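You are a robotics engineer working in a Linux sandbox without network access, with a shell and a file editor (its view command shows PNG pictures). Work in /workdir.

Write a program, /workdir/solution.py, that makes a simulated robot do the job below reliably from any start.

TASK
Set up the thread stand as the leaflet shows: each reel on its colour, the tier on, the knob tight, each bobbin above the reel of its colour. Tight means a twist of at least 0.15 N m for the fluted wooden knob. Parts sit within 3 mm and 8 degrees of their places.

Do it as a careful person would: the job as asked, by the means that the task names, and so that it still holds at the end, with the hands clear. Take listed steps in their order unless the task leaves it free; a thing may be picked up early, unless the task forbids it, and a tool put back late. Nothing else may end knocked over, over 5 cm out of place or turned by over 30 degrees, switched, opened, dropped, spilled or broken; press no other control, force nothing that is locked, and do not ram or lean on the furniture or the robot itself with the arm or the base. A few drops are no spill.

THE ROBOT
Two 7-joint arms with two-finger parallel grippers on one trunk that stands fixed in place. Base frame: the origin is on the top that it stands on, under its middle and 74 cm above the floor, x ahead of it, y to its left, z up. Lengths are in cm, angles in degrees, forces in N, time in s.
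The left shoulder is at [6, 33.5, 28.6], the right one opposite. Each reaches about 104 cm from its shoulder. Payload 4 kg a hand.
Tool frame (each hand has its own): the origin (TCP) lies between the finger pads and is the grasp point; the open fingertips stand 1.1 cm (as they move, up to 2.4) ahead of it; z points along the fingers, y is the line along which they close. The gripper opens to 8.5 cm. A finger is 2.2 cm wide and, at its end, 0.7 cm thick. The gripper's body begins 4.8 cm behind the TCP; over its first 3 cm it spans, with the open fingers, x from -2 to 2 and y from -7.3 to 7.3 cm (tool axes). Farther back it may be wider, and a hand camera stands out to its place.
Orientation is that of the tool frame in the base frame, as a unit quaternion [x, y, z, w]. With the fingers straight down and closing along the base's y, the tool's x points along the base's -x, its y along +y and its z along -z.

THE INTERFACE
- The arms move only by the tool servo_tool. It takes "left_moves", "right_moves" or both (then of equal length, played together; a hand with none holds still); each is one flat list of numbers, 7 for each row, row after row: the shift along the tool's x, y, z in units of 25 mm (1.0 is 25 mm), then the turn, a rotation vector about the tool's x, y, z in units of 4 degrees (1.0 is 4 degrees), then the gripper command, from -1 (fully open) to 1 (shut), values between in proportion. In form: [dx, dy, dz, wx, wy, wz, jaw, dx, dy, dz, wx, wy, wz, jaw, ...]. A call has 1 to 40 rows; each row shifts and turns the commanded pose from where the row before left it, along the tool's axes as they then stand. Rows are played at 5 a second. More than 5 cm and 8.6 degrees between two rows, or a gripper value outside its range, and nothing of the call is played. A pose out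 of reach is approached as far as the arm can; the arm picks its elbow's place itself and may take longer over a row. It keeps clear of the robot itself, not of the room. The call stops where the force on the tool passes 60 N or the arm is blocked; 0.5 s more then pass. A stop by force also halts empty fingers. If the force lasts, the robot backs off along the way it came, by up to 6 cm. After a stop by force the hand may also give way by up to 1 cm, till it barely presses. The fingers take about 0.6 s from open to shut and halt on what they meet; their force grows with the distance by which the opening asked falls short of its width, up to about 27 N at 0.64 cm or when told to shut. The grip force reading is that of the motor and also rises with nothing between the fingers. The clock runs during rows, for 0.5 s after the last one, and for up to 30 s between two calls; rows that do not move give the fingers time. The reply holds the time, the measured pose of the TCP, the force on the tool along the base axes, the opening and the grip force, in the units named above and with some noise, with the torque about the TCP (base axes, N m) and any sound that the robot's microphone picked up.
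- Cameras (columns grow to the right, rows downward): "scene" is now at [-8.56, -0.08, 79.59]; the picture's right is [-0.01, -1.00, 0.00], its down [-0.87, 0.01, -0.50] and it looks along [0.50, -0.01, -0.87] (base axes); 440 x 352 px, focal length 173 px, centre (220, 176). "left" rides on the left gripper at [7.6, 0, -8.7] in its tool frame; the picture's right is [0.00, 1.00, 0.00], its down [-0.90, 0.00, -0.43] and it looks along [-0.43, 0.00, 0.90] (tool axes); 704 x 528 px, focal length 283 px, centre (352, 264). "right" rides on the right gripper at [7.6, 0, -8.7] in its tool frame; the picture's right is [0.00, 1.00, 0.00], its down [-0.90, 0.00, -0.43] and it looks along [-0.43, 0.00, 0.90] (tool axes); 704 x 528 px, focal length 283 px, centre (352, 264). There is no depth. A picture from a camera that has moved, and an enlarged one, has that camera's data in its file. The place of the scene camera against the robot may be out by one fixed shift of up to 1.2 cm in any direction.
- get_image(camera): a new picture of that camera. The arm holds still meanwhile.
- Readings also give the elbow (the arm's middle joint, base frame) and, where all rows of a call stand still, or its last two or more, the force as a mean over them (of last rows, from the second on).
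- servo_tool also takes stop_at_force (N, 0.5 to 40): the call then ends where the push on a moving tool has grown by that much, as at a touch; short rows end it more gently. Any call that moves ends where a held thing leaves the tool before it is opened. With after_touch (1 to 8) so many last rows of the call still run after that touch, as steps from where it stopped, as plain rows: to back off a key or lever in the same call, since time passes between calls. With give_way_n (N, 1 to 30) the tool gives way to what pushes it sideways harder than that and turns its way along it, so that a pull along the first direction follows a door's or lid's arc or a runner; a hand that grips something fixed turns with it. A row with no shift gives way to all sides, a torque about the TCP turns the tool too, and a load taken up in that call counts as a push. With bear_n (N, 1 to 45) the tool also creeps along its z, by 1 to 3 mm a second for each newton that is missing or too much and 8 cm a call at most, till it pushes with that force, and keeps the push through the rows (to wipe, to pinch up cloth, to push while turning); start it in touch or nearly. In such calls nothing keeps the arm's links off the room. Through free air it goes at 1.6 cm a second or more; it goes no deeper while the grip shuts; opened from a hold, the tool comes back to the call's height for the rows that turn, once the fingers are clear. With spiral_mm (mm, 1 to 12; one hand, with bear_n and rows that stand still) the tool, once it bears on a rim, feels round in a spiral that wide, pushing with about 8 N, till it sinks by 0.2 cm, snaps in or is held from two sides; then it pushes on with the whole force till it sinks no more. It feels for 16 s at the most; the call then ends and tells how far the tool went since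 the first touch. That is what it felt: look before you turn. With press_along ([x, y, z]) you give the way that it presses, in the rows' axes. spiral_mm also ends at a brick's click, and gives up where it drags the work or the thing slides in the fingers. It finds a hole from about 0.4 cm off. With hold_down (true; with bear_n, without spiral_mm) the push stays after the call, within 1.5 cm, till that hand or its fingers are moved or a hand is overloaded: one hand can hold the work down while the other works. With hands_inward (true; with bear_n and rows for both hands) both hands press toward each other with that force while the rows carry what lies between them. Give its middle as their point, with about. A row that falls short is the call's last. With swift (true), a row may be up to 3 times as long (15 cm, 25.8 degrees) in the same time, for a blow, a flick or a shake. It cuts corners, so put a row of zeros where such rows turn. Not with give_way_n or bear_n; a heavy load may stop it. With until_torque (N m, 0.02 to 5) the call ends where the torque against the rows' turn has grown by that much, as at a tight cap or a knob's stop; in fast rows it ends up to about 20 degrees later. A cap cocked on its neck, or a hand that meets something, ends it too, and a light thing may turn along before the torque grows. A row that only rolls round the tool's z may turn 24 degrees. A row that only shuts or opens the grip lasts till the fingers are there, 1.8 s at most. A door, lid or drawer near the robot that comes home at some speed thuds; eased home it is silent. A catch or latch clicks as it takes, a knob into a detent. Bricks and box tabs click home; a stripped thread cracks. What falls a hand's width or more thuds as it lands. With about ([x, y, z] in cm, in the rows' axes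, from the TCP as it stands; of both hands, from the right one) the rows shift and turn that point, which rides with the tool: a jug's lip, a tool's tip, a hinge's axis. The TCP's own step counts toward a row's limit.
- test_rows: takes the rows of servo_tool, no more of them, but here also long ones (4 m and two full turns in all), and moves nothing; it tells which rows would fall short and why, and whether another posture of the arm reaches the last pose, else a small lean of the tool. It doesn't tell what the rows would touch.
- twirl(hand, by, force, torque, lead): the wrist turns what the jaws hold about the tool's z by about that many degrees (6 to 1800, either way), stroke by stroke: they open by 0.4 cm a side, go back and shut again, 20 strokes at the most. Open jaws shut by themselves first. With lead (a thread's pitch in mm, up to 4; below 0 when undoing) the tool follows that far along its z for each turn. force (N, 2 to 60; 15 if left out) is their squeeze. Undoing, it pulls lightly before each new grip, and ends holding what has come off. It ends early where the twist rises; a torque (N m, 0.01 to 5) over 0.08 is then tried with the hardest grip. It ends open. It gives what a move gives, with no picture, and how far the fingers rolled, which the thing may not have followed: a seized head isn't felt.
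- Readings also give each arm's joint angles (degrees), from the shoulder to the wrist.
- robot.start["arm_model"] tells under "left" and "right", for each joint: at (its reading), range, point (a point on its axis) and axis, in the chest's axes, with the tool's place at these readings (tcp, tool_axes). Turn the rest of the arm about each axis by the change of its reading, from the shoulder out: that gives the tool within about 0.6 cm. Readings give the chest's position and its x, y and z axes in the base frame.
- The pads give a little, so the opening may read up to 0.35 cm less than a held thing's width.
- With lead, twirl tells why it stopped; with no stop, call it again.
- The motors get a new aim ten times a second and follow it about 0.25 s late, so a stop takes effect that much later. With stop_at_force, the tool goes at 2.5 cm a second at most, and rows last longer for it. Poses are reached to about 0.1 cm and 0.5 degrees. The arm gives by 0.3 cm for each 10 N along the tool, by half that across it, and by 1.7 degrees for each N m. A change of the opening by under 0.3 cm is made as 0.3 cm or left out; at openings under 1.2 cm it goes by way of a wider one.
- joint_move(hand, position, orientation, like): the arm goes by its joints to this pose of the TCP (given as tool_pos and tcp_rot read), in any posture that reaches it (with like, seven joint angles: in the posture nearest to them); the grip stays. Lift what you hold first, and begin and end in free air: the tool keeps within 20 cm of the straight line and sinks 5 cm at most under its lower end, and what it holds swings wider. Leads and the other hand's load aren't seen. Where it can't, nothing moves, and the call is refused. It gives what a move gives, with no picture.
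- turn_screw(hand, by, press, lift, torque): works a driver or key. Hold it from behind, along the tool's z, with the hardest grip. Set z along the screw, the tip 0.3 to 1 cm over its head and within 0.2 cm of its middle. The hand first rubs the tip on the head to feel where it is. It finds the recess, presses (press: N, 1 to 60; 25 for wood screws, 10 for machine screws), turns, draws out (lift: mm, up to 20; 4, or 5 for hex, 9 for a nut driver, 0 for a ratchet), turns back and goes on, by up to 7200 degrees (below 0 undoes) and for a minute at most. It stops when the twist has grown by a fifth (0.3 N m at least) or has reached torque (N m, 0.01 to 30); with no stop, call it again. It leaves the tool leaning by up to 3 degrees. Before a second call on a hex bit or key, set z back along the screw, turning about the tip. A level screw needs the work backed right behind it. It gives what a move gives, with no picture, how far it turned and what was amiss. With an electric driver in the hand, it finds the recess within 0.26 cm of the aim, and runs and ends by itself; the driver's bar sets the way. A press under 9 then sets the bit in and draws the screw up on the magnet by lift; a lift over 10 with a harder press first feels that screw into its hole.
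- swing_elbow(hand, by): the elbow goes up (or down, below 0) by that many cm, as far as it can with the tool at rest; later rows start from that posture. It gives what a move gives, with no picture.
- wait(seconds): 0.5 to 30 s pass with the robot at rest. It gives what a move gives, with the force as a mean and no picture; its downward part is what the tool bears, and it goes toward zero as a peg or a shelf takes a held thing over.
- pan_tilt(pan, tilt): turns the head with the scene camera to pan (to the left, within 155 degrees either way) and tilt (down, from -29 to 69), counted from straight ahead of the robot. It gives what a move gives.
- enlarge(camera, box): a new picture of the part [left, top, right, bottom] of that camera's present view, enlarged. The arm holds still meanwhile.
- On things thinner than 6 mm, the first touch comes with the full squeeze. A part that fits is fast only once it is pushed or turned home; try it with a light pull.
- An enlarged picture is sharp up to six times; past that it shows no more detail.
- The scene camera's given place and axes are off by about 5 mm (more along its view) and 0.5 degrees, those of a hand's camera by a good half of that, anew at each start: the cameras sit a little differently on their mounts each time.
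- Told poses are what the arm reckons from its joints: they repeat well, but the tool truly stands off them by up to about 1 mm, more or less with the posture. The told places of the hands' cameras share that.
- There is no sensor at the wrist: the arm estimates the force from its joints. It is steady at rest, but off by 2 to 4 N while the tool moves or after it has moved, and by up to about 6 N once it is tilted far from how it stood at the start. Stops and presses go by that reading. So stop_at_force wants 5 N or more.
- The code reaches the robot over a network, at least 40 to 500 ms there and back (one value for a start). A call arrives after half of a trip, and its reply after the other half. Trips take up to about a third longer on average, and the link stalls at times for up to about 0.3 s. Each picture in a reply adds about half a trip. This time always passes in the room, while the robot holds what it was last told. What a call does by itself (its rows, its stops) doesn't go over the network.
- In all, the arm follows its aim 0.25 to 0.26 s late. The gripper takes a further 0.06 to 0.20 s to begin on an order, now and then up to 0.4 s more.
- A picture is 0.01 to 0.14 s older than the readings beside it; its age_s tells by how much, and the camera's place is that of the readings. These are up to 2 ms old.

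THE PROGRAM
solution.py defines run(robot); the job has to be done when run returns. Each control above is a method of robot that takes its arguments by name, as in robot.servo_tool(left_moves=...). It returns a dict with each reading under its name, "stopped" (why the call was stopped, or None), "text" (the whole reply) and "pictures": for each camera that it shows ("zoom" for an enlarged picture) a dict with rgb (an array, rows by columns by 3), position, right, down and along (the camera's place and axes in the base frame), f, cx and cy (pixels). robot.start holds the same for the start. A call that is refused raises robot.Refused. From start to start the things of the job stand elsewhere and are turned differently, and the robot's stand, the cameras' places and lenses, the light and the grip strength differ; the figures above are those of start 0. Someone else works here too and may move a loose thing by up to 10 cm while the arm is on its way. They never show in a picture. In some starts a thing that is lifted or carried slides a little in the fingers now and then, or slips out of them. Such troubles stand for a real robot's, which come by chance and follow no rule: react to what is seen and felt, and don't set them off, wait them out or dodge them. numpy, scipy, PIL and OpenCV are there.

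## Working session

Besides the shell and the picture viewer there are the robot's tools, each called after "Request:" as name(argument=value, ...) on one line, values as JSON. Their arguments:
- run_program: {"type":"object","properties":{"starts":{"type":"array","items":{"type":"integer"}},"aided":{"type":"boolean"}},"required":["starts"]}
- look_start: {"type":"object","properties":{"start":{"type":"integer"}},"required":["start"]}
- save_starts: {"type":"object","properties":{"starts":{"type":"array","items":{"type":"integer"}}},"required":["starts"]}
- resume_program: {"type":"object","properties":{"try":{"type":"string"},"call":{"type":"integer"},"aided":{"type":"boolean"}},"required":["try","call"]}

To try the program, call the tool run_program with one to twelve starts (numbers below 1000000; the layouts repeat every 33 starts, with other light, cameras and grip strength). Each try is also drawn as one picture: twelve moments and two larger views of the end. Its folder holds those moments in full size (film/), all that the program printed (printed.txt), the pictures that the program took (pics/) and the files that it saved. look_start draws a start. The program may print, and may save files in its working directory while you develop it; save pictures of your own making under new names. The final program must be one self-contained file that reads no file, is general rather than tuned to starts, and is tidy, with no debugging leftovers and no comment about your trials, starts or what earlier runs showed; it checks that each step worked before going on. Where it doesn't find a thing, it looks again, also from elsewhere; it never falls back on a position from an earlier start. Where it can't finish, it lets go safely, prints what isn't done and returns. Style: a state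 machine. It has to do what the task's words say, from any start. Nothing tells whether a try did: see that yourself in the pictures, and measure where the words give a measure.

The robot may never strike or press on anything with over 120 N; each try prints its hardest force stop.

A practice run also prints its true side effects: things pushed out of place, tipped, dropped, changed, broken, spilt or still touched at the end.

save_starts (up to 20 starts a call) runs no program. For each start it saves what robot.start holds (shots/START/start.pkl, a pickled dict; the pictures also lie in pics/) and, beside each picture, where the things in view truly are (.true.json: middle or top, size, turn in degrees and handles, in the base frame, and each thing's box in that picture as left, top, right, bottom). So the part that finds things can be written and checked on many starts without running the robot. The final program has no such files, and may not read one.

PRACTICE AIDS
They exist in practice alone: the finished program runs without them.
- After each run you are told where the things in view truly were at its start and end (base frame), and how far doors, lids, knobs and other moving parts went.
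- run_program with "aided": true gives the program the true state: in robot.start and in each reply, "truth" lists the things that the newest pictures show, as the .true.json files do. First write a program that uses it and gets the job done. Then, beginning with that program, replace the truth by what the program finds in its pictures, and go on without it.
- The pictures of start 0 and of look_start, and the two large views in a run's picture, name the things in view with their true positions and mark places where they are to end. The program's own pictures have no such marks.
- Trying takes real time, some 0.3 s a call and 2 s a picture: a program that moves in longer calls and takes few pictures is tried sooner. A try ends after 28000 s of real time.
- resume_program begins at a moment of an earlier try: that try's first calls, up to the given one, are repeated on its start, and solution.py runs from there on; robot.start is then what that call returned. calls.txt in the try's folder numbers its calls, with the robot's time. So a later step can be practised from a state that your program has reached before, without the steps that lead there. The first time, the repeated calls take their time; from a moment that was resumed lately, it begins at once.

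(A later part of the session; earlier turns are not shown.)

```bash
cd /workdir && ls && cat runs/015_start16/log.txt | tail -50 && wc -l src/* && cat dev/log.py
```

```text
dev
pics
runs
shots
solution.py
src
start0
v
   #278 servo_tool: left joints allow a turn about the tool's z of: [260.0, -180.0] / right joints allow a turn about the tool's z of: [180.0, -170.0] | F [1.0, 1.1, -0.5]
#280 TIGHTEN knob
   #281 servo_tool: left joints allow a turn about the tool's z of: [260.0, -180.0] | F [0.9, 1.1, -0.5]
   #282 servo_tool: left joints allow a turn about the tool's z of: [270.0, -180.0] | F [0.1, -1.3, 0.7]
   #283 twirl: fingers rolled: 970.0 / strokes: 6 | F [0.9, 1.0, -0.4]
[-0.04  0.01 -0.29] [ 0.19 -0.16  0.27] 4.84 121.0776808109759 525.5
   #285 twirl: fingers rolled: 710.0 / strokes: 5 | F [0.8, 1.1, -0.6]
[-0.05  0.09 -0.36] [-0.17 -0.13  0.18] 4.84 131.43517307560853 585.5
   #287 twirl: fingers rolled: 476.0 / strokes: 5 / stopped: the twist at the wrist rose to the torque asked for | F [0.8, 1.0, -0.4]
[-0.01  0.12 -0.5 ] [ 0.14 -0.14  0.1 ] 4.84 -115.42377643886428 638.8
   14 src/00_head.py
  100 src/10_geometry.py
  227 src/20_shapes.py
  204 src/30_vision.py
   70 src/40_body.py
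  138 src/45_scene.py
  189 src/50_arm.py
  242 src/55_finding.py
  233 src/60_planning.py
  174 src/65_crew.py
  264 src/70_job.py
 1855 total
# ---- development overlay
import re, pickle as _pk, time as _time, os as _os
np.set_printoptions(precision=2, suppress=True, linewidth=200)
_LOG = []
def _say(*a):
    _LOG.append(' '.join(str(x) for x in a)); open('log.txt', 'a').write(_LOG[-1] + '\n')
def _pp(p):
    return 'None' if p is None else '%s lean %.0f az %.0f' % (p.p, p.lean, bearing(p.axis))
def _wrap(cls, name, after):
    old = getattr(cls, name)
    def new(self, *a, **k):
        r = old(self, *a, **k); after(self, r, *a, **k); return r
    setattr(cls, name, new)
def _wrapf(name, after):
    old = globals()[name]
    def new(*a, **k):
        r = old(*a, **k); after(r, *a, **k); return r
    globals()[name] = new
_CALLS = [0]
class _Proxy:
    def __init__(self, r): self.__dict__['r'] = r
    def __getattr__(self, n):
        v = getattr(self.r, n)
        if n in ('start', 'Refused'): return v
        def f(**k):
            out = v(**k); _CALLS[0] += 1
            if n not in ('get_image', 'enlarge'):
                t = ' / '.join(l for l in out['text'].split('\n') if l and not re.match(r'(time_s|left_|right_|chest|head pan)', l))
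                if t: _say('   #%d %s: %s' % (_CALLS[0], n, t[:420]), '| F', max((out['left_force'], out['right_force']), key=np.linalg.norm))
            return out
        return f
def _state(name):
    old = getattr(Job, name)
    def new(self):
        if name == 'next': _save(self)
        t = _time.process_time(); c = _CALLS[0]
        if name != 'next': _say('#%d %s %s' % (c, name.upper(), self.part.name if self.part else ''))
        try:
            return old(self)
        except Exception as e:
            _say('   !! %s: %s' % (type(e).__name__, e)); raise
        finally:
            if _time.process_time() - t > 6: _say('   cpu %.1f' % (_time.process_time() - t))
    setattr(Job, name, new)
for _s in State:
    if _s is not State.DONE: _state(_s.name.lower())
def _ser(p): return None if p is None else (p.p, p.R)
def _save(job):
    sc = job.scene
    d = dict(call=_CALLS[0], mat=_ser(sc.mat), leaflet=_ser(sc.leaflet), base=_ser(sc.base), patches=sc.patches, tight=job.tight,
             parts=[(_ser(p.pose), p.fitted) for p in sc.parts],
             arms=[dict(mount=_ser(a.mount), gain=a.gain, jaw=a.jaw, parked=a.parked, told=_ser(a.told), camera=_ser(a.camera),
                        lens=(a.lens.f, a.lens.centre)) for a in job.crew.arms])
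    _SAVES.append(d); _pk.dump(_SAVES, open('saves.pkl', 'wb'))
_SAVES = []
_wrap(Job, 'sweep', lambda j, r: _say('   found', '; '.join('%s %s' % (p.name, _pp(p.pose)) for p in j.scene.parts if p.pose is None or 3 < p.pose.lean)))
_wrap(Planner, 'grip', lambda p, r, *a, **k: _say('   grip %.2f' % r[0], r[1] and '%s %s %s open %.2f part %s' % (
    r[1].arm.side, frame_angles(r[1].tool.R).round(), r[1].tool.local(p.part.pose.p), r[1].opening, _pp(p.part.pose))))
_wrap(Planner, 'staging', lambda p, r, *a, **k: _say('   staging %.2f' % r[0], r[1] and (r[1].p, frame_angles(r[1].R).round())))
_wrap(Crew, 'see_load', lambda c, r, arm: _say('   held %.2f' % r, arm.held.p, arm.held.axis, 'w', arm.opening))
_wrap(Job, 'insert', lambda j, r: _say('   insert', r, 'off', j.arm.tool.p - j.goal.p, frame_angles(j.goal.R).round(1)))
_wrapf('locate', lambda r, views, shape, *a, **k: shape.name in ('stand', 'tier', 'leaflet') and _say('   %s %.2f' % (shape.name, r[0]), r[1].p, '%.1f' % r[1].yaw))
_ojudge = judge
_wrap(Job, 'grasp', lambda j, r: _say('   width', j.arm.opening))
_overify = Job.verify
def _verify(self):
    global judge
    def j(view, shape, pose):
        r = _ojudge(view, shape, pose); _say('   seated %.2f' % support(view, shape, pose)[0], r and r.colour, pose.p - self.scene.pose_of(self.part).p); return r
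    judge = j
    try: return _overify(self)
    finally: judge = _ojudge
Job.verify = _verify
RESUME = None
def run(robot):
    job = Job.__new__(Job)
    robot = _Proxy(robot)
    if RESUME is None:
        job.__init__(robot); job.work()
    else:
        d = RESUME; P = lambda t: None if t is None else Pose(*t)
        _CALLS[0] = d['call']
        start = dict(robot.servo_tool(left_moves=[0] * 6 + [d['arms'][0]['jaw']], right_moves=[0] * 6 + [d['arms'][1]['jaw']]))
        start['pictures'] = {s: robot.get_image(camera=s)['pictures'][s] for s in ('left', 'right')}
        robot.__dict__['start'] = start
        job.__init__(robot); sc = job.scene
        sc.mat, sc.leaflet, sc.base, sc.patches, sc.floor, job.tight = P(d['mat']), P(d['leaflet']), P(d['base']), d['patches'], 0., d['tight']
        for p, (pose, fitted) in zip(sc.parts, d['parts']): p.pose, p.fitted = P(pose), fitted
        for a, e in zip(job.crew.arms, d['arms']): a.mount, a.gain, a.jaw, a.parked, a.told = P(e['mount']), e['gain'], e['jaw'], e['parked'], P(e['told'])
        job.arm = min(job.crew.arms, key=lambda a: a.parked)
        job.survey = lambda: State.NEXT
        job.work()
    print('fitted', sum(p.fitted for p in job.scene.parts), 'tight', job.tight, 'calls', _CALLS[0], 'setbacks', sum(job.setbacks.values()))
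```

```bash
cd /workdir && cat src/70_job.py src/65_crew.py
```

```text
# ------------------------------------------------------------------- the job

State = enum.Enum('State', 'SURVEY SWEEP NEXT SEARCH APPROACH GRASP CARRY SET_DOWN FIT VERIFY TIGHTEN CHECK '
                           'RECOVER GIVE_UP DONE')
MOST_VISITS, MOST_SETBACKS = 70, 10


class Job:
    """The state machine. Each state is the method of its name and returns the next state."""

    def __init__(self, robot):
        self.robot, self.scene = robot, Scene()
        self.crew = Crew(robot, self.scene)
        self.arm = self.crew.arms[0]
        self.due = self.part = self.grip = self.goal = None
        self.to_seat, self.tight, self.misses = True, False, 0
        self.visits, self.setbacks = collections.Counter(), collections.Counter()

    def work(self):
        state = State.SURVEY
        while state is not State.DONE:
            self.visits[self.due] += 1
            if self.visits[self.due] > MOST_VISITS or self.setbacks[self.due] > MOST_SETBACKS:
                state = State.GIVE_UP
            try:
                state = getattr(self, state.name.lower())()
            except (Trouble, self.robot.Refused) as trouble:
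                print(f'{state.name}: {trouble}')
                self.setbacks[self.due] += 1
                state = State.RECOVER

    def planner(self, part=None, without=()):
        return Planner(self.scene, self.crew.arms, part or self.part, without)

    def survey(self):
        self.crew.survey()
        return State.SWEEP

    def sweep(self):
        """Looks over the mat and its surroundings for the small parts."""
        note(self.scene, [entry for spot in self.crew.tiles() for entry in self.crew.scan(spot)[1]])
        return State.NEXT

    def next(self):
        """Takes up the first step of the leaflet that is still open."""
        scene = self.scene
        if scene.knob.fitted and not self.tight:
            self.due = self.part = scene.knob
            return State.TIGHTEN
        self.due = self.part = next((part for part in scene.parts if not part.fitted), None)
        self.to_seat = True
        if self.due is None:
            return State.CHECK
        return State.SEARCH if self.due.pose is None else State.APPROACH

    def search(self):
        """Looks for a missing part, first where it was last, and from another side in each round."""
        scene, part = self.scene, self.part
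        last = scene.base.p if part.last_place is None else part.last_place * [1, 1, 0]
        spots = sorted([scene.base.p, *self.crew.tiles()], key=lambda spot: np.linalg.norm(spot - last))
        heading, lean = ((None, 0), (60, 25), (-60, 25), (0, -20))[self.setbacks[self.due] % 4]
        for spot in [last] + spots:
            view, found = self.crew.scan(spot, heading, lean)
            if part is scene.tier:
                score, pose = find_disc([view], TIER, Pose((*spot[:2], MAT_TOP)), grid(span(14, .3), span(14, .3)))
                part.pose = pose if score > .5 else None
            note(scene, found)
            if part.pose is None and part is not scene.tier and np.linalg.norm(spot - scene.base.p) < 10:
                note(scene, spot_on_stand(scene, view, part))
            if part.pose is not None:
                return State.NEXT
        raise Trouble(f'the {part.name} is not to be seen')

    def approach(self):
        """Brings a hand over the part and looks closely. A neighbour that is in the way is moved first."""
        part = self.part
        _, grip = self.planner().grip(self.to_seat)
        if grip is None:
            return self.choose_blocker()
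        self.arm, before = grip.arm, part.pose
        part.failed_grips.append((grip.arm.side, Pose(R=grip.tool.R)))
        self.crew.travel(grip.arm, grip.hover, grip.opening)
        part.failed_grips.pop()
        if not self.crew.inspect(grip.arm, part):
            part.lose(before.p)
            part.decoys.append(before.p)
            return State.SEARCH
        _, self.grip = self.planner().grip(self.to_seat, grip.arm)
        if self.grip is None:
            return State.APPROACH
        distance, angle = self.grip.hover.gap(grip.arm.tool)
        return State.GRASP if distance < 3 and angle < 20 else State.APPROACH

    def choose_blocker(self):
        def distance(other):
            return np.linalg.norm(other.pose.p - self.part.pose.p) - other.shape.radius

        for other in sorted(self.scene.loose(), key=distance):
            if other is not self.part and distance(other) < 9 and self.planner(without=[other]).grip()[1]:
                self.part, self.to_seat = other, False
                return State.APPROACH
        raise Trouble(f'no hand gets at the {self.part.name}')

    def grasp(self):
        arm, grip, part = self.arm, self.grip, self.part
        part.failed_grips.append((arm.side, Pose(R=grip.tool.R)))
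        arm.jaw = jaw_for(grip.opening)
        arm.settle(grip.hover, .12)
        if arm.move(grip.tool, .8, stop_at_force=TOUCH_FORCE) and arm.tool.gap(grip.tool)[0] > .35:
            raise Trouble(f'the fingers met something on their way to the {part.name}')
        arm.set_opening(0.)
        held = squared_up(arm.tool.inverse() @ part.pose)
        width = grip_width(part.shape, held.axis[1])
        if not (.8 if abs(held.axis[1]) > .1 else width - .45) < arm.opening < width + .25:
            arm.set_opening(grip.opening)
            raise Trouble(f'the fingers did not close on the {part.name}')
        part.failed_grips.pop()
        arm.load, arm.held = part, held
        part.lose(part.pose.p)
        part.decoys.clear()
        self.misses = 0
        arm.move(arm.told.shifted(2.5 * UP), 1.25)
        return State.CARRY

    def carry(self):
        """Takes the part over its seat, or over a free place if it can't be fitted as it is held."""
        arm, part = self.arm, self.part
        self.crew.see_load(arm)
        planner = self.planner()
        self.goal = planner.seating(arm, arm.held)[1] if self.to_seat and self.misses < 4 else None
        if self.goal is not None:
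            self.crew.travel(arm, self.lookout())
            return State.FIT
        away = None if part is self.due else self.due.pose.p
        self.goal = planner.staging(arm, arm.held, part.last_place, away)[1]
        if self.goal is None:
            raise Trouble(f'there is no place for the {part.name}')
        self.crew.travel(arm, self.goal.shifted(LIFT * UP))
        return State.SET_DOWN

    def over_seat(self):
        return self.goal.shifted((HANDLING[self.part.shape].entry + .6) * UP)

    def lookout(self):
        """The pose from which the seat is measured; the tier is held aside, for it hides the stand."""
        aside = 7. * (self.part.shape is TIER) * towards(self.goal.yaw)
        return self.over_seat().shifted(.8 * UP - aside)

    def set_down(self):
        arm, part, scene = self.arm, self.part, self.scene
        held, place = arm.held, (self.goal @ arm.held).p
        self.crew.see_load(arm)
        note(scene, spot_parts(scene, arm.unhidden(arm.look(around(place, part.shape.radius + 5, 0))), place, 12))
        room = Space(arm, scene).obstacles.to_things(place[None])[0] - part.shape.radius
        if (np.linalg.norm(arm.held.p - held.p) > .25 or between(arm.held.axis, held.axis) > 5 or room < .4
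                or Space(arm, scene).clearance(self.goal, arm.opening + 2 * FREE_GAP) < -.1):
            return State.CARRY
        if arm.move(self.goal, .8, stop_at_force=TOUCH_FORCE) and arm.tool.gap(self.goal)[0] > .5:
            raise Trouble(f'the {part.name} met something on its way down')
        self.check_hold()
        part.pose = arm.tool @ arm.held
        arm.let_go(FREE_GAP)
        arm.move(arm.told.shifted(LIFT * UP), 1.5)
        if part.pose.lean < 40 or part.pose.lean > 140 and part.shape is not KNOB:
            part.pose = Pose((*part.pose.p[:2], MAT_TOP - part.shape.bottom), turn(UP, part.pose.yaw))
        return State.NEXT

    def check_hold(self):
        if not self.arm.holds():
            raise Trouble(f'the {self.part.name} has slipped out of the fingers')

    def fit(self):
        """Measures the part and its seat with the same camera, and lowers the part onto it."""
        arm, part, scene = self.arm, self.part, self.scene
        self.crew.see_load(arm)
        seat = (scene.base @ scene.seat(part)).p
        close = around(seat, 5, 0) if part.shape in (REEL, BOBBIN) else around(seat - 2 * UP, 7.5, 3)
        if not self.crew.measure_stand([arm.unhidden(arm.look()), arm.unhidden(arm.look(close))]):
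            self.crew.find_stand([arm])
            return State.CARRY
        _, self.goal = self.planner().seating(arm, arm.held, arm.tool.yaw)
        if self.goal is None or self.lookout().gap(arm.tool)[0] > 2.5 or self.goal.gap(arm.tool)[1] > 15:
            return State.CARRY
        arm.settle(self.over_seat())
        self.check_hold()
        if not self.insert():
            self.misses += 1
            arm.move(Pose((*arm.told.p[:2], self.lookout().p[2]), arm.told.R), 1.)
            arm.move(self.lookout())
            return State.FIT
        self.check_hold()
        arm.let_go(SEAT_GAP)
        part.fitted = True
        arm.move(arm.told.shifted(5 * UP), 1.)
        return State.VERIFY

    def insert(self):
        """Lowers the held part onto its seat, feeling for the way if it catches. Tells whether it got there."""
        arm, entry = self.arm, HANDLING[self.part.shape].entry

        def left():
            return arm.tool.p[2] - self.goal.p[2]

        arm.move(self.goal.shifted(-.1 * UP), .5, stop_at_force=TOUCH_FORCE)
        if self.part.shape is KNOB:
            return left() < entry + .25
        if left() > .25 and arm.holds() and (self.misses or self.part.shape is TIER or left() < entry - .4):
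            down = arm.tool.R.T @ -UP
            arm.play([arm.told] * 3, bear_n=10, spiral_mm=3, press_along=down.tolist())
        return left() < .25

    def verify(self):
        """Looks whether the part sits on its seat."""
        arm, part, scene = self.arm, self.part, self.scene
        radius = 7.5 if part.shape in (TIER, KNOB) else 4.5
        view = arm.unhidden(arm.look(around(scene.pose_of(part).p, radius, 1)))
        seen = self.crew.measure_stand([view])
        if part.shape is not TIER and part.shape is not KNOB:
            seat = scene.pose_of(part)
            entry = judge(view, part.shape, refine([view], part.shape, seat, RESTING))
            seen = entry is not None and entry.colour == part.colour and entry.pose.gap(seat)[0] < .25
        if not seen:
            part.lose(scene.pose_of(part).p)
            raise Trouble(f'the {part.name} does not sit on its seat')
        return State.NEXT

    def tighten(self):
        arm, scene = self.arm, self.scene
        seat = scene.pose_of(scene.knob)
        tool = Pose(seat.p + (.6 + .2 - .7 + tip_length(3.3)) * UP, frame(arm.tool.yaw))
        arm.jaw = jaw_for(4.5)
        arm.settle(tool.shifted(3 * UP))
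        arm.move(tool, .8, stop_at_force=TOUCH_FORCE)
        for _ in range(3):
            arm.call('twirl', by=1800, lead=1., torque=.25)
            _say(arm.tool.p - tool.p, arm.reading('torque'), arm.opening, arm.tool.yaw, arm.reply['time_s'])
            arm.look(around(seat.p - 2 * UP, 7, 2))
            if 'twist' in arm.reply['text']: break
        return State.DONE

    def check(self):
        for arm in self.crew.arms:
            self.crew.park(arm)
        return State.DONE

    def recover(self):
        """Backs away upward; goes on with the part if the hand still has it."""
        arm = self.arm
        if self.scene.mat is None:
            return State.SURVEY
        if arm.load is not None and not arm.holds():
            arm.load.lose(arm.tool.p)
            arm.load = None
        if arm.tool.p[2] < 25:
            arm.move(arm.told.shifted(5 * UP), 1.)
        return State.NEXT if arm.load is None else State.CARRY

    def give_up(self):
        print('not done:', ', '.join(part.name for part in self.scene.parts if not part.fitted))
        return State.DONE


def run(robot):
    Job(robot).work()
# ------------------------------------------------- moving about and looking

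CLEAR_SIGHT = towards(180, 8)


class Crew:
    """Both arms in the scene. One works at a time while the other is parked."""

    def __init__(self, robot, scene):
        self.robot, self.scene = robot, scene
        self.arms = [Arm(robot, 'left'), Arm(robot, 'right')]

    def route(self, arm, goal, opening=None):
        return Space(arm, self.scene).route(arm.told, goal, max(arm.opening, opening or 0), arm.load_points(),
                                            4.5 if arm.load is None else 3.)

    def park(self, arm):
        if not arm.parked:
            route = self.route(arm, PARKING[arm.side])
            if route is None or arm.play(route):
                raise Trouble(f'the {arm.side} arm did not get to its parking place')
            arm.parked = True

    def travel(self, arm, goal, opening=None):
        """Takes the hand through free air to the goal, and its fingers to that opening on the way."""
        for other in self.arms:
            if other is not arm:
                self.park(other)
        route = self.route(arm, goal, opening)
        if route is None:
            raise Trouble(f'the {arm.side} arm has no clear way')
        if opening is not None:
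            arm.jaw = jaw_for(opening)
        if arm.play(route) or arm.tool.gap(goal)[0] > 1:
            raise Trouble(f'the {arm.side} arm did not arrive')

    def aim(self, arms, target, distance, heading=None, lean=0.):
        """Brings a camera to where it has the target in clear sight; heading counts from the arm's azimuth."""
        options = []
        for arm, offset, slant, stretch in itertools.product(
                arms, span(90, 22.5), (0, 12, -12, 25, -25, 38, 50), (1, 1.15, 1.3, 1.5)):
            R = frame(arm.azimuth(target) + offset, slant + 8)
            tool = Pose(target - R @ (stretch * distance * CLEAR_SIGHT + arm.camera.p), R)
            strain = posture(arm.side, tool)[2]
            cost = abs(slant - lean) / 12 + 4 * stretch + 2 * max(strain, .6) + .6 * arm.parked
            cost += tool.gap(arm.told)[1] / 90 if heading is None else abs(offset - heading) / 22
            if strain < 1:
                options.append((cost, arm, tool))
        for _, arm, tool in sorted(options, key=first):
            if Space(arm, self.scene).clearance(tool, arm.opening, arm.load_points()) > 1.5 and self.route(arm, tool):
                self.travel(arm, tool)
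                return arm
        raise Trouble('no camera gets a view of the place')

    def calibrate(self, arm, mat):
        """Learns from the base how the arm's camera sits and tints. Returns the base, close and wide views."""
        self.aim([arm], mat.p, 42, -70)
        wide, close = [arm.unhidden(arm.look())], []
        _, base = find_disc(wide, BASE, mat.shifted(MAT_TOP * UP), over_mat(mat, 0))
        for heading, lean, aside in (-70, 0, 9), (0, 25, 0), (70, -12, -9):
            self.aim([arm], base.p + 2 * UP + aside * towards(arm.azimuth(base.p) + heading + 90), 40, heading, lean)
            close.append(arm.unhidden(arm.look(around(base.p, 10, 4))))
            if heading >= 0:
                wide.append(arm.unhidden(arm.look()))
        arm.mount, base = calibrate(close, base)
        if min(support(view, BASE, base)[0] for view in close) < .6:
            raise Trouble(f'the {arm.side} camera does not show the base clearly')
        arm.gain = colour_gain(close, base)
        for view in wide + close:
            view.camera, view.gain = view.told @ arm.mount, arm.gain
        return base, close, wide

    def survey(self):
        """Finds the mat, the stand, the leaflet and the tier."""
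        scene, wide, close = self.scene, [], []
        for arm in self.arms:
            arm.unfold()
        _, mat = find_mat_roughly(View(self.robot.get_image(camera='scene')['pictures']['scene']))
        bases = {}
        for arm in self.arms:
            bases[arm], close, views = self.calibrate(arm, mat)
            wide += views
        _, mat = find_mat(wide, mat)
        score, leaflet = find_leaflet(wide, mat)
        if score < .4 or not self.take_stand(close, bases[arm]):
            raise Trouble('the leaflet or the colours on the base are not clear')
        scene.leaflet, scene.floor = leaflet, 0.
        scene.mat = mat if mat.local(leaflet.p)[1] > 0 else mat.turned(turn(UP, 180))
        score, tier = find_disc(wide, TIER, mat.shifted(MAT_TOP * UP), over_mat(mat, 3))
        scene.tier.pose = tier if score > .4 else None

    def take_stand(self, views, base):
        """Takes this pose of the base into the scene, turned as its colours tell. Tells whether they do."""
        scene = self.scene
        names = read_patches(views, scene.stand_shape() if scene.tier.fitted else BASE, base)
        if not scene.patches and set(names) == set(COLOURS):
            red = names.index('red')
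            scene.patches = names[red:] + names[:red]
        votes = [sum(a == b for a, b in zip(names[k:] + names[:k], scene.patches)) for k in range(8)]
        best, second = sorted(votes, reverse=True)[:2]
        if best < second + 2:
            return False
        scene.base = base.turned(turn(UP, 45 * votes.index(best)))
        return True

    def find_stand(self, arms):
        """Finds the stand anew from afar."""
        scene = self.scene
        for heading, lean in (None, 25), (60, 25), (-60, 25), (0, 0):
            arm = self.aim(arms, scene.base.p + 2 * UP, 40, heading, lean)
            view = arm.unhidden(arm.look(around(scene.base.p, 20, 8)))
            near = Pose((*scene.base.p[:2], MAT_TOP), scene.base.R)
            score, base = find_disc([view], scene.stand_shape(), near, grid(span(14, .3), span(14, .3)))
            if score > .45 and self.take_stand([view], base):
                scene.base = refine([view], scene.stand_shape(), scene.base, RESTING)
                return view
        raise Trouble('the stand is not to be seen')

    def measure_stand(self, views):
        """Measures the stand in views from close by. Tells whether it is about where it was."""
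        scene = self.scene
        poses = [scene.base.turned(turn(UP, yaw)) for yaw in span(6, 1.5)]
        score, base = locate(views, scene.stand_shape(), poses, grid(span(1.5, .12), span(1.5, .12)), .14, LEVEL, 160)
        if score < .5 or abs(base.p[2] - MAT_TOP) > .6:
            return False
        scene.base = base
        return True

    def tiles(self):
        """Places from which the mat and its surroundings are seen piece by piece."""
        spots = self.scene.mat.apply(grid((-33, -11, 11, 33), (-10, 10)))
        return sorted(spots, key=lambda spot: spot[1])

    def scan(self, spot, heading=None, lean=0.):
        """Looks at a place from afar. Returns the view and the small parts in it."""
        arm = self.aim(self.arms, spot, 40, heading, lean)
        view = arm.unhidden(arm.look(around(spot, 15.5, 2)))
        return view, spot_parts(self.scene, view, spot, 20)

    def inspect(self, arm, part):
        """Measures a loose part and its neighbours from close by. Tells whether it is there."""
        scene, place = self.scene, part.pose.p
        view = arm.unhidden(arm.look(around(place - UP, 8 if part is scene.tier else 5.5, 2)))
        if part is scene.tier:
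            score, pose = find_disc([view], TIER, part.pose, grid(span(2.5, .15), span(2.5, .15)), .15)
            part.pose = refine([view], TIER, pose, FREE, (.1, .06, .04)) if score > .4 else None
        level = place[2] - part.shape.drop(part.pose.axis) if part.pose is not None else 0
        found = spot_parts(scene, view, place, 8)
        if part is not scene.tier:
            own = [sight(scene, view, part.shape, part.pose),
                   identify(scene, view, view.project(place), (part.shape,), [level])]
            found += [entry for entry in own if entry is not None and entry.colour == part.colour]
        return part in note(scene, found) or (part is scene.tier and part.pose is not None)

    def see_load(self, arm):
        """Measures how the held part sits between the fingers."""
        part, tool = arm.load, arm.tool
        if not arm.holds():
            raise Trouble(f'the {part.name} has slipped out of the fingers')
        expected = tool @ arm.held
        view = arm.look(hull(part.shape, expected, 1.))
        score, pose = find_held(arm.unhidden(view, load=False) if part.shape is TIER else view, part.shape, expected, tool)
        if score < .4:
            raise Trouble(f'it is not clear how the {part.name} sits in the hand')
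        arm.held = tool.inverse() @ pose
        return score


def around(point, radius, height):
    return point + np.vstack([circle(radius, z, 12) for z in (0, height)])


def over_mat(mat, margin):
    return grid(span(MAT_HALF[0] - 4 + margin, .35), span(MAT_HALF[1] - 1 + margin, .35)) @ mat.R.T
```

```bash
cd /workdir && cat src/00_head.py src/10_geometry.py src/20_shapes.py src/40_body.py
```

```text
"""Sets up the thread stand: reels, tier, knob and bobbins, in the leaflet's order.

Lengths are in cm, angles in degrees, places in the robot's base frame.
"""
import collections
import copy
import enum
import functools
import itertools
from dataclasses import dataclass, field

import cv2
import numpy as np
from scipy.spatial.transform import Rotation
# ------------------------------------------------------------------ geometry

UP = np.array([0., 0., 1.])


def first(entry):
    return entry[0]


def unit(v):
    return v / (np.linalg.norm(v, axis=-1, keepdims=True) + 1e-12)


def wrap(angle, period=360.):
    return (angle + period / 2) % period - period / 2


def bearing(v):
    return float(np.degrees(np.arctan2(v[1], v[0])))


def between(a, b):
    """The angle between two directions."""
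    return float(np.degrees(np.arccos(np.clip(unit(a) @ unit(b), -1, 1))))


def towards(azimuth, lean=90.):
    """The direction that leans from straight up to that azimuth."""
    a, t = np.radians([azimuth, lean])
    return np.array([np.cos(a) * np.sin(t), np.sin(a) * np.sin(t), np.cos(t)])


def turn(axis, angle):
    return Rotation.from_rotvec(np.radians(angle) * unit(np.asarray(axis, float))).as_matrix()


def swing(a, b):
    """The shortest turn that takes direction a to direction b."""
    axis = np.cross(a, b)
    return turn(axis if np.linalg.norm(axis) > 1e-6 else [1, 0, 0], between(a, b))


def frame(heading, tilt=0., roll=0.):
    """Tool axes: fingers down and the camera on the heading's side; a tilt lifts the camera."""
    return Rotation.from_euler('ZYX', [heading, -tilt, 180 + roll], degrees=True).as_matrix()


def frame_angles(R):
    heading, pitch, roll = Rotation.from_matrix(R).as_euler('ZYX', degrees=True)
    return np.array([heading, -pitch, wrap(roll - 180)])


def grid(xs, ys=(0.,), zs=(0.,)):
    return np.array(np.meshgrid(xs, ys, zs, indexing='ij'), float).reshape(3, -1).T


def span(reach, step):
    count = int(np.ceil(reach / step))
    return np.arange(-count, count + 1) * step


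class Pose:
    def __init__(self, p=(0, 0, 0), R=np.eye(3)):
        self.p = np.array(p, float)
        self.R = R

    def __matmul__(self, other):
        return Pose(self.apply(other.p), self.R @ other.R)

    def apply(self, points):
        return np.asarray(points, float) @ self.R.T + self.p

    def local(self, points):
        return (np.asarray(points, float) - self.p) @ self.R

    def inverse(self):
        return Pose(-self.p @ self.R, self.R.T)

    def shifted(self, shift):
        return Pose(self.p + shift, self.R)

    def turned(self, R):
        return Pose(self.p, R @ self.R)

    def gap(self, other):
        """Distance and angle to another pose."""
        angle = Rotation.from_matrix(self.R.T @ other.R).magnitude()
        return np.linalg.norm(other.p - self.p), np.degrees(angle)

    @property
    def axis(self):
        return self.R[:, 2]

    @property
    def yaw(self):
        return bearing(self.R[:, 0])

    @property
    def lean(self):
        return between(self.axis, UP)
# -------------------------------------------------------------------- shapes

PROBE_STEPS = np.array([.06, .15, .3, .5, .8, 1.2, 1.7, 2.3, 3., 3.8, 4.7, 5.7, 6.8, 8., 9.5, 11.])


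class Shape:
    """A rigid thing: the edges that show in a picture and the turned solids that hide them."""

    def __init__(self, name, radius=0., bottom=0., top=0., spacing=.25):
        self.name, self.radius, self.bottom, self.top = name, radius, bottom, top
        self.spacing = spacing
        self.points, self.tangents = np.zeros((0, 3)), np.zeros((0, 3))
        self.smooth, self.side = np.zeros(0, bool), np.zeros(0)
        self.flanks, self.solids = [], []
        self.skin, self.normals = np.zeros((0, 3)), np.zeros((0, 3))

    def add(self, points, tangents, smooth=False, side=0):
        """A smooth edge shows only as part of the outline; one with a side only from above (1) or below (-1)."""
        self.points = np.vstack([self.points, points])
        self.tangents = np.vstack([self.tangents, tangents])
        self.smooth = np.append(self.smooth, np.full(len(points), smooth))
        self.side = np.append(self.side, np.full(len(points), side))

    def ring(self, r, z, at=(0, 0), **kind):
        out = circle(1., 0., int(np.clip(2 * np.pi * r / self.spacing, 6, 96)))
        self.add(out * r + [at[0], at[1], z], np.cross(UP, out), **kind)

    def line(self, a, b, spacing=None):
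        a, b = np.array(a, float), np.array(b, float)
        count = int(np.ceil(np.linalg.norm(b - a) / (spacing or self.spacing)))
        share = (np.arange(count)[:, None] + .5) / count
        self.add(a + share * (b - a), np.tile(unit(b - a), (count, 1)))

    def loop(self, corners, spacing=None):
        for a, b in zip(corners, np.roll(corners, 1, axis=0)):
            self.line(a, b, spacing)

    def flank(self, r0, z0, r1, z1, at=(0, 0)):
        """A cone or cylinder, which shows by its two outlines."""
        count = int(np.ceil(np.hypot(r1 - r0, z1 - z0) / self.spacing))
        for share in (np.arange(count) + .5) / count:
            self.flanks.append((at[0], at[1], z0 + share * (z1 - z0), r0 + share * (r1 - r0),
                                (r1 - r0) / (z1 - z0)))

    def solid(self, profile, at=(0, 0)):
        self.solids.append((np.array(at[:2], float), np.array(profile, float)))

    def paint(self, end_radius, side_radius, heights):
        """Points at which the colour is read: a ring on each end, and rings round the side."""
        out = circle(1., 0., 20)
        self.skin = np.vstack([out * end_radius + z * UP for z in (self.bottom, self.top)]
                              + [out * side_radius + z * UP for z in heights])
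        self.normals = np.vstack([np.tile(end * UP, (20, 1)) for end in (-1, 1)] + [out] * len(heights))

    def include(self, other, at, edges):
        """Takes in another shape that stands upright at that place, with or without its edges."""
        for centre, profile in other.solids:
            self.solid(profile + [0, at[2]], centre + at[:2])
        if edges:
            self.add(other.points + at, other.tangents)
            self.flanks += [np.add(flank, [*at, 0, 0]) for flank in other.flanks]

    def body(self):
        """Points on the outside of the shape's main solid."""
        r, z = self.solids[0][1].T
        rings = [(r[0] * share, z[0]) for share in np.arange(0, 1, 1.2 / r[0])]
        rings += [(np.interp(height, z, r), height) for height in np.linspace(z[0], z[-1], 5)]
        return np.vstack([circle(radius, height, max(1, int(9 * radius))) for radius, height in rings])

    def visible(self, points, eye):
        steps = PROBE_STEPS[PROBE_STEPS < 3 * self.radius]
        probes = points[:, None] + steps[:, None] * unit(eye - points)[:, None]
        hidden = np.zeros(len(points), bool)
        for at, profile in self.solids:
            r = np.interp(probes[..., 2], profile[:, 1], profile[:, 0], left=0, right=0)
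            hidden |= (np.hypot(probes[..., 0] - at[0], probes[..., 1] - at[1]) < r - .015).any(1)
        return ~hidden

    def edges(self, eye):
        """Points and tangents of the edges seen from eye, all in the shape's own frame."""
        marked = self.side * (eye[2] - self.points[:, 2]) >= 0
        marked[self.smooth] = self.visible(self.points[self.smooth], 2 * self.points[self.smooth] - eye)
        points, tangents = [self.points[marked]], [self.tangents[marked]]
        if self.flanks:
            x, y, z, r, slope = np.array(self.flanks).T
            cosine = (r + slope * (eye[2] - z)) / (np.hypot(eye[0] - x, eye[1] - y) + 1e-9)
            for side in (-1, 1):
                a = np.arctan2(eye[1] - y, eye[0] - x) + side * np.arccos(np.clip(cosine, -1, 1))
                c, s, shown = np.cos(a), np.sin(a), abs(cosine) < .9
                points.append(np.stack([x + r * c, y + r * s, z], 1)[shown])
                tangents.append(np.stack([slope * c, slope * s, np.ones(len(c))], 1)[shown])
        points, tangents = np.vstack(points), np.vstack(tangents)
        shown = self.visible(points, eye)
        return points[shown], tangents[shown]

    def drop(self, axis):
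        """How far the lowest point lies under the origin when the shape's axis points that way."""
        r, z = self.solids[0][1].T
        return float(np.max(r * np.hypot(axis[0], axis[1]) - z * axis[2]))


def circle(r, z, count):
    a = np.arange(count) * 2 * np.pi / count
    return np.stack([r * np.cos(a), r * np.sin(a), np.full(count, z)], 1)


def square(half_x, half_y, z):
    return np.array([[half_x, half_y, z], [-half_x, half_y, z], [-half_x, -half_y, z], [half_x, -half_y, z]])


def make_reel():
    shape = Shape('reel', 1.35, -2.2, 2.2, .2)
    shape.solid([(1.34, -2.2), (1.34, -1.88), (1.295, -1.87), (1.295, 1.87), (1.34, 1.88), (1.34, 2.2)])
    shape.flank(1.3, -1.8, 1.3, 1.8)
    for end in (-1, 1):
        for r in 1.345, 1.187, .522:
            shape.ring(r, end * 2.2)
        shape.ring(1.345, end * 1.88, side=end)
        shape.ring(1.3, end * 1.87, side=-end)
    shape.paint(.85, 1.3, (-1.2, -.4, .4, 1.2))
    return shape


def make_bobbin():
    shape = Shape('bobbin', 1.025, -.58, .58, .2)
    shape.solid([(1.02, -.58), (1.02, -.48), (.94, -.47), (.94, .47), (1.02, .48), (1.02, .58)])
    shape.flank(.94, -.45, .94, .45)
    for end in (-1, 1):
        shape.ring(1.025, end * .58)
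        shape.ring(.3, end * .58)
    shape.paint(.68, .94, (-.2, .2))
    return shape


def make_knob():
    shape = Shape('knob', 1.66, -1.4, 1.4)
    profile = [(1.2, -1.4), (1.2, -1.), (1.64, -.44), (1.64, .86), (1.3, 1.4)]
    shape.solid(profile)
    for a, b in zip(profile, profile[1:]):
        shape.flank(*a, *b)
    for r, z in (1.195, -1.4), (.33, -1.4), (1.3, 1.4):
        shape.ring(r, z)
    for r, z in profile[2:4]:
        shape.ring(r - .01, z, smooth=True)
    shape.paint(.8, 1.64, (-.1, .5))
    return shape


BASE_TOP, PEG_TOP, SHOULDER, SPIGOT_TOP, STUD_TOP = 1.6, 5., 7.5, 9.63, 11.3
TIER_DISC, PIN_TOP, HUB_TOP, HUB_RADIUS = .8, 2., 2.5, 1.6
PEGS, PINS = circle(6., 0., 8), circle(4.9, 0., 8)


def make_base():
    shape = Shape('base', 8.3, 0., STUD_TOP, .4)
    shape.solid([(8.3, 0), (8.3, 1.17), (8., BASE_TOP), (1.2, BASE_TOP + .01), (1.2, 6.5), (1.5, SHOULDER),
                 (.6, SHOULDER + .01), (.6, SPIGOT_TOP), (.28, SPIGOT_TOP + .01), (.28, STUD_TOP - .1)])
    shape.ring(8.3, 1.17)
    shape.ring(1.5, SHOULDER)
    shape.flank(.3, SPIGOT_TOP + .2, .3, STUD_TOP - .2)
    for peg in PEGS:
        shape.ring(1.785, BASE_TOP + .01, peg)
        shape.flank(.3, BASE_TOP + .3, .3, PEG_TOP - .5, peg)
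    return shape


def make_hole():
    shape = Shape('hole')
    shape.loop(square(.62, .62, HUB_TOP), .12)
    return shape


def make_tier():
    shape = Shape('tier', 6.2, 0., HUB_TOP, .3)
    shape.solid([(6.2, 0), (6.2, .58), (6., TIER_DISC), (HUB_RADIUS, TIER_DISC + .01),
                 (HUB_RADIUS, HUB_TOP - .1), (1.5, HUB_TOP)])
    shape.ring(6.2, .58)
    shape.ring(1.5, HUB_TOP)
    shape.include(make_hole(), np.zeros(3), edges=True)
    for pin in PINS:
        shape.flank(.25, TIER_DISC + .1, .25, PIN_TOP - .15, pin)
        shape.ring(.16, PIN_TOP, pin)
    return shape


MAT_HALF, MAT_TOP, MAT_PEG = np.array([30.85, 13.4]), 1.1, np.array([-15.1, 8.35, 1.1])
SHEET_HALF, SHEET_FOOT, SHEET_LENGTH, SHEET_SLOPE = 21., .5, 30., towards(90, 30)


def make_mat():
    shape = Shape('mat')
    shape.loop(square(*(MAT_HALF - .19), MAT_TOP), .8)
    return shape


def on_sheet(x, up):
    return np.array([x, 0, SHEET_FOOT]) + up * SHEET_SLOPE


def make_leaflet():
    """The sheet leans back along its y; it shows by its outline and its grid of lines."""
    shape = Shape('leaflet', spacing=1.2)
    shape.loop([on_sheet(-SHEET_HALF, 0), on_sheet(SHEET_HALF, 0),
                on_sheet(SHEET_HALF, SHEET_LENGTH), on_sheet(-SHEET_HALF, SHEET_LENGTH)], 2.4)
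    for x in np.linspace(-20.15, 20.15, 4):
        shape.line(on_sheet(x, .8), on_sheet(x, 27))
    for up in np.linspace(.8, 27, 4):
        shape.line(on_sheet(-20.15, up), on_sheet(20.15, up))
    return shape


REEL, BOBBIN, KNOB, BASE, TIER = make_reel(), make_bobbin(), make_knob(), make_base(), make_tier()
HOLE, MAT, LEAFLET = make_hole(), make_mat(), make_leaflet()


def hull(shape, pose, margin=0.):
    heights = shape.bottom - margin, shape.top + margin
    return pose.apply(np.vstack([circle(shape.radius + margin, z, 16) for z in heights]))


def bodies(shape, pose, margin=.1):
    """Convex bodies that cover the shape: the base and the tier are a disc with a stem."""
    layers = {BASE: ((BASE.radius, 0, BASE_TOP), (1.5, 0, SPIGOT_TOP), (.3, 0, STUD_TOP)),
              TIER: ((TIER.radius, 0, TIER_DISC), (5.2, 0, PIN_TOP), (HUB_RADIUS, 0, HUB_TOP))}
    return [pose.apply(np.vstack([circle(radius + margin, z, 24) for z in heights]))
            for radius, *heights in layers.get(shape, [(shape.radius, shape.bottom, shape.top)])]
# ---------------------------------------------------------- the robot's body

SHOULDERS = {'left': np.array([6, 33.5, 28.6]), 'right': np.array([6, -33.5, 28.6])}
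UPPER_ARM, FOREARM, WRIST_TO_TCP, LINK_RADIUS = 42.07, 31.4, 30.95, 5.5
FULL_OPENING, PAD_HALF_WIDTH = 8.5, 1.1


def tip_length(opening):
    """How far the fingertips stand ahead of the TCP."""
    return 2.42 - .0235 * (opening - 1.2) ** 2


def finger_boxes(opening):
    """Boxes (low corner, high corner) that make up the finger on the tool's +y side."""
    y, tip = opening / 2, tip_length(opening)
    return [((-1.1, y, tip - 3.8), (1.1, y + .68, tip)),
            ((-1.1, y + .68, tip - 3.8), (1.1, y + 1.25, tip - .6)),
            ((-1.35, y, tip - 5.6), (1.35, y + 3.1, tip - 3.8)),
            ((-2., max(y - 1.5, 0), -8.), (2., max(y + 3.1, 6.4), tip - 5.4))]


def finger_bodies(tool, opening):
    """The fingers and the palm as convex bodies, a little larger than they are."""
    boxes = finger_boxes(opening) + [((-3., 0., -8.), (3., 4., -4.8))]
    return [tool.apply(grid(*zip(np.array(low) - .08, np.array(high) + .08)) * [1, side, 1])
            for low, high in boxes for side in (-1, 1)]


def box_surface(low, high, spacing):
    points = grid(*(np.linspace(a, b, int(np.ceil((b - a) / spacing)) + 1) for a, b in zip(low, high)))
    return points[(np.isclose(points, low) | np.isclose(points, high)).sum(1) > 1]


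@functools.lru_cache(maxsize=None)
def hand_spheres(opening):
    """The hand up to the wrist as rows of x, y, z and radius, in the tool frame."""
    finger = np.vstack([box_surface(low, high, spacing)
                        for (low, high), spacing in zip(finger_boxes(opening), (.45, .55, .8, 1.3))])
    housings = np.vstack([box_surface((-5.3, -1.5, -11.5), (-3.2, 1.5, -8), 1.5),
                          box_surface((6.4, -1.3, -11.3), (9.7, 1.3, -8), 1.5),
                          box_surface((3.7, -4.6, -17), (8, 4.6, -13), 2.4),
                          box_surface((-3, -3.7, -9), (3, 3.7, -5), 2.)])
    fingers = np.vstack([finger, finger * [1, -1, 1]])
    barrel = [(0, 0, -b, 4.3 if b < 24 else 5.2) for b in np.arange(10, 32, 2.6)]
    return np.vstack([np.column_stack([fingers, np.where(fingers[:, 2] > -1.6, 0, .2)]),
                      np.column_stack([housings, np.full(len(housings), .4)]), barrel])


def posture(side, tool):
    """The wrist, the raised elbow and the strain, which is 1 at the edge of easy reach."""
    shoulder, wrist = SHOULDERS[side], tool.p - WRIST_TO_TCP * tool.axis
    length, line = np.linalg.norm(wrist - shoulder), unit(wrist - shoulder)
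    across = unit(np.cross(UP, line))
    along = min((UPPER_ARM ** 2 - FOREARM ** 2 + length ** 2) / (2 * length), UPPER_ARM)
    elbow = shoulder + along * line + np.sqrt(UPPER_ARM ** 2 - along ** 2) * np.cross(line, across)
    forearm = unit(wrist - elbow)
    hinge, bend = unit(np.cross(forearm, tool.axis)), between(forearm, tool.axis)
    if bend < 25 and hinge @ across < 0:
        hinge = -hinge
    twist, roll = between(across, hinge), between(hinge, -tool.R[:, 1])
    reach = np.linalg.norm((wrist - shoulder)[:2])
    strain = max((length - 50) / 22, (45 - reach) / 23, (bend - 62) / 48, (62 - bend) / 62, twist / 105, roll / 135)
    return wrist, elbow, strain


def arm_points(side, wrist, elbow):
    """Points along the arm's links; the elbow may swing to either side, which lowers them."""
    shoulder, share = SHOULDERS[side], np.linspace(0, 1, 8)[:, None]
    elbows = [shoulder + turn(wrist - shoulder, angle) @ (elbow - shoulder) for angle in (-35, 35)]
    return np.vstack([end + share * (e - end) for e in elbows for end in (wrist, (shoulder + e) / 2)])
```

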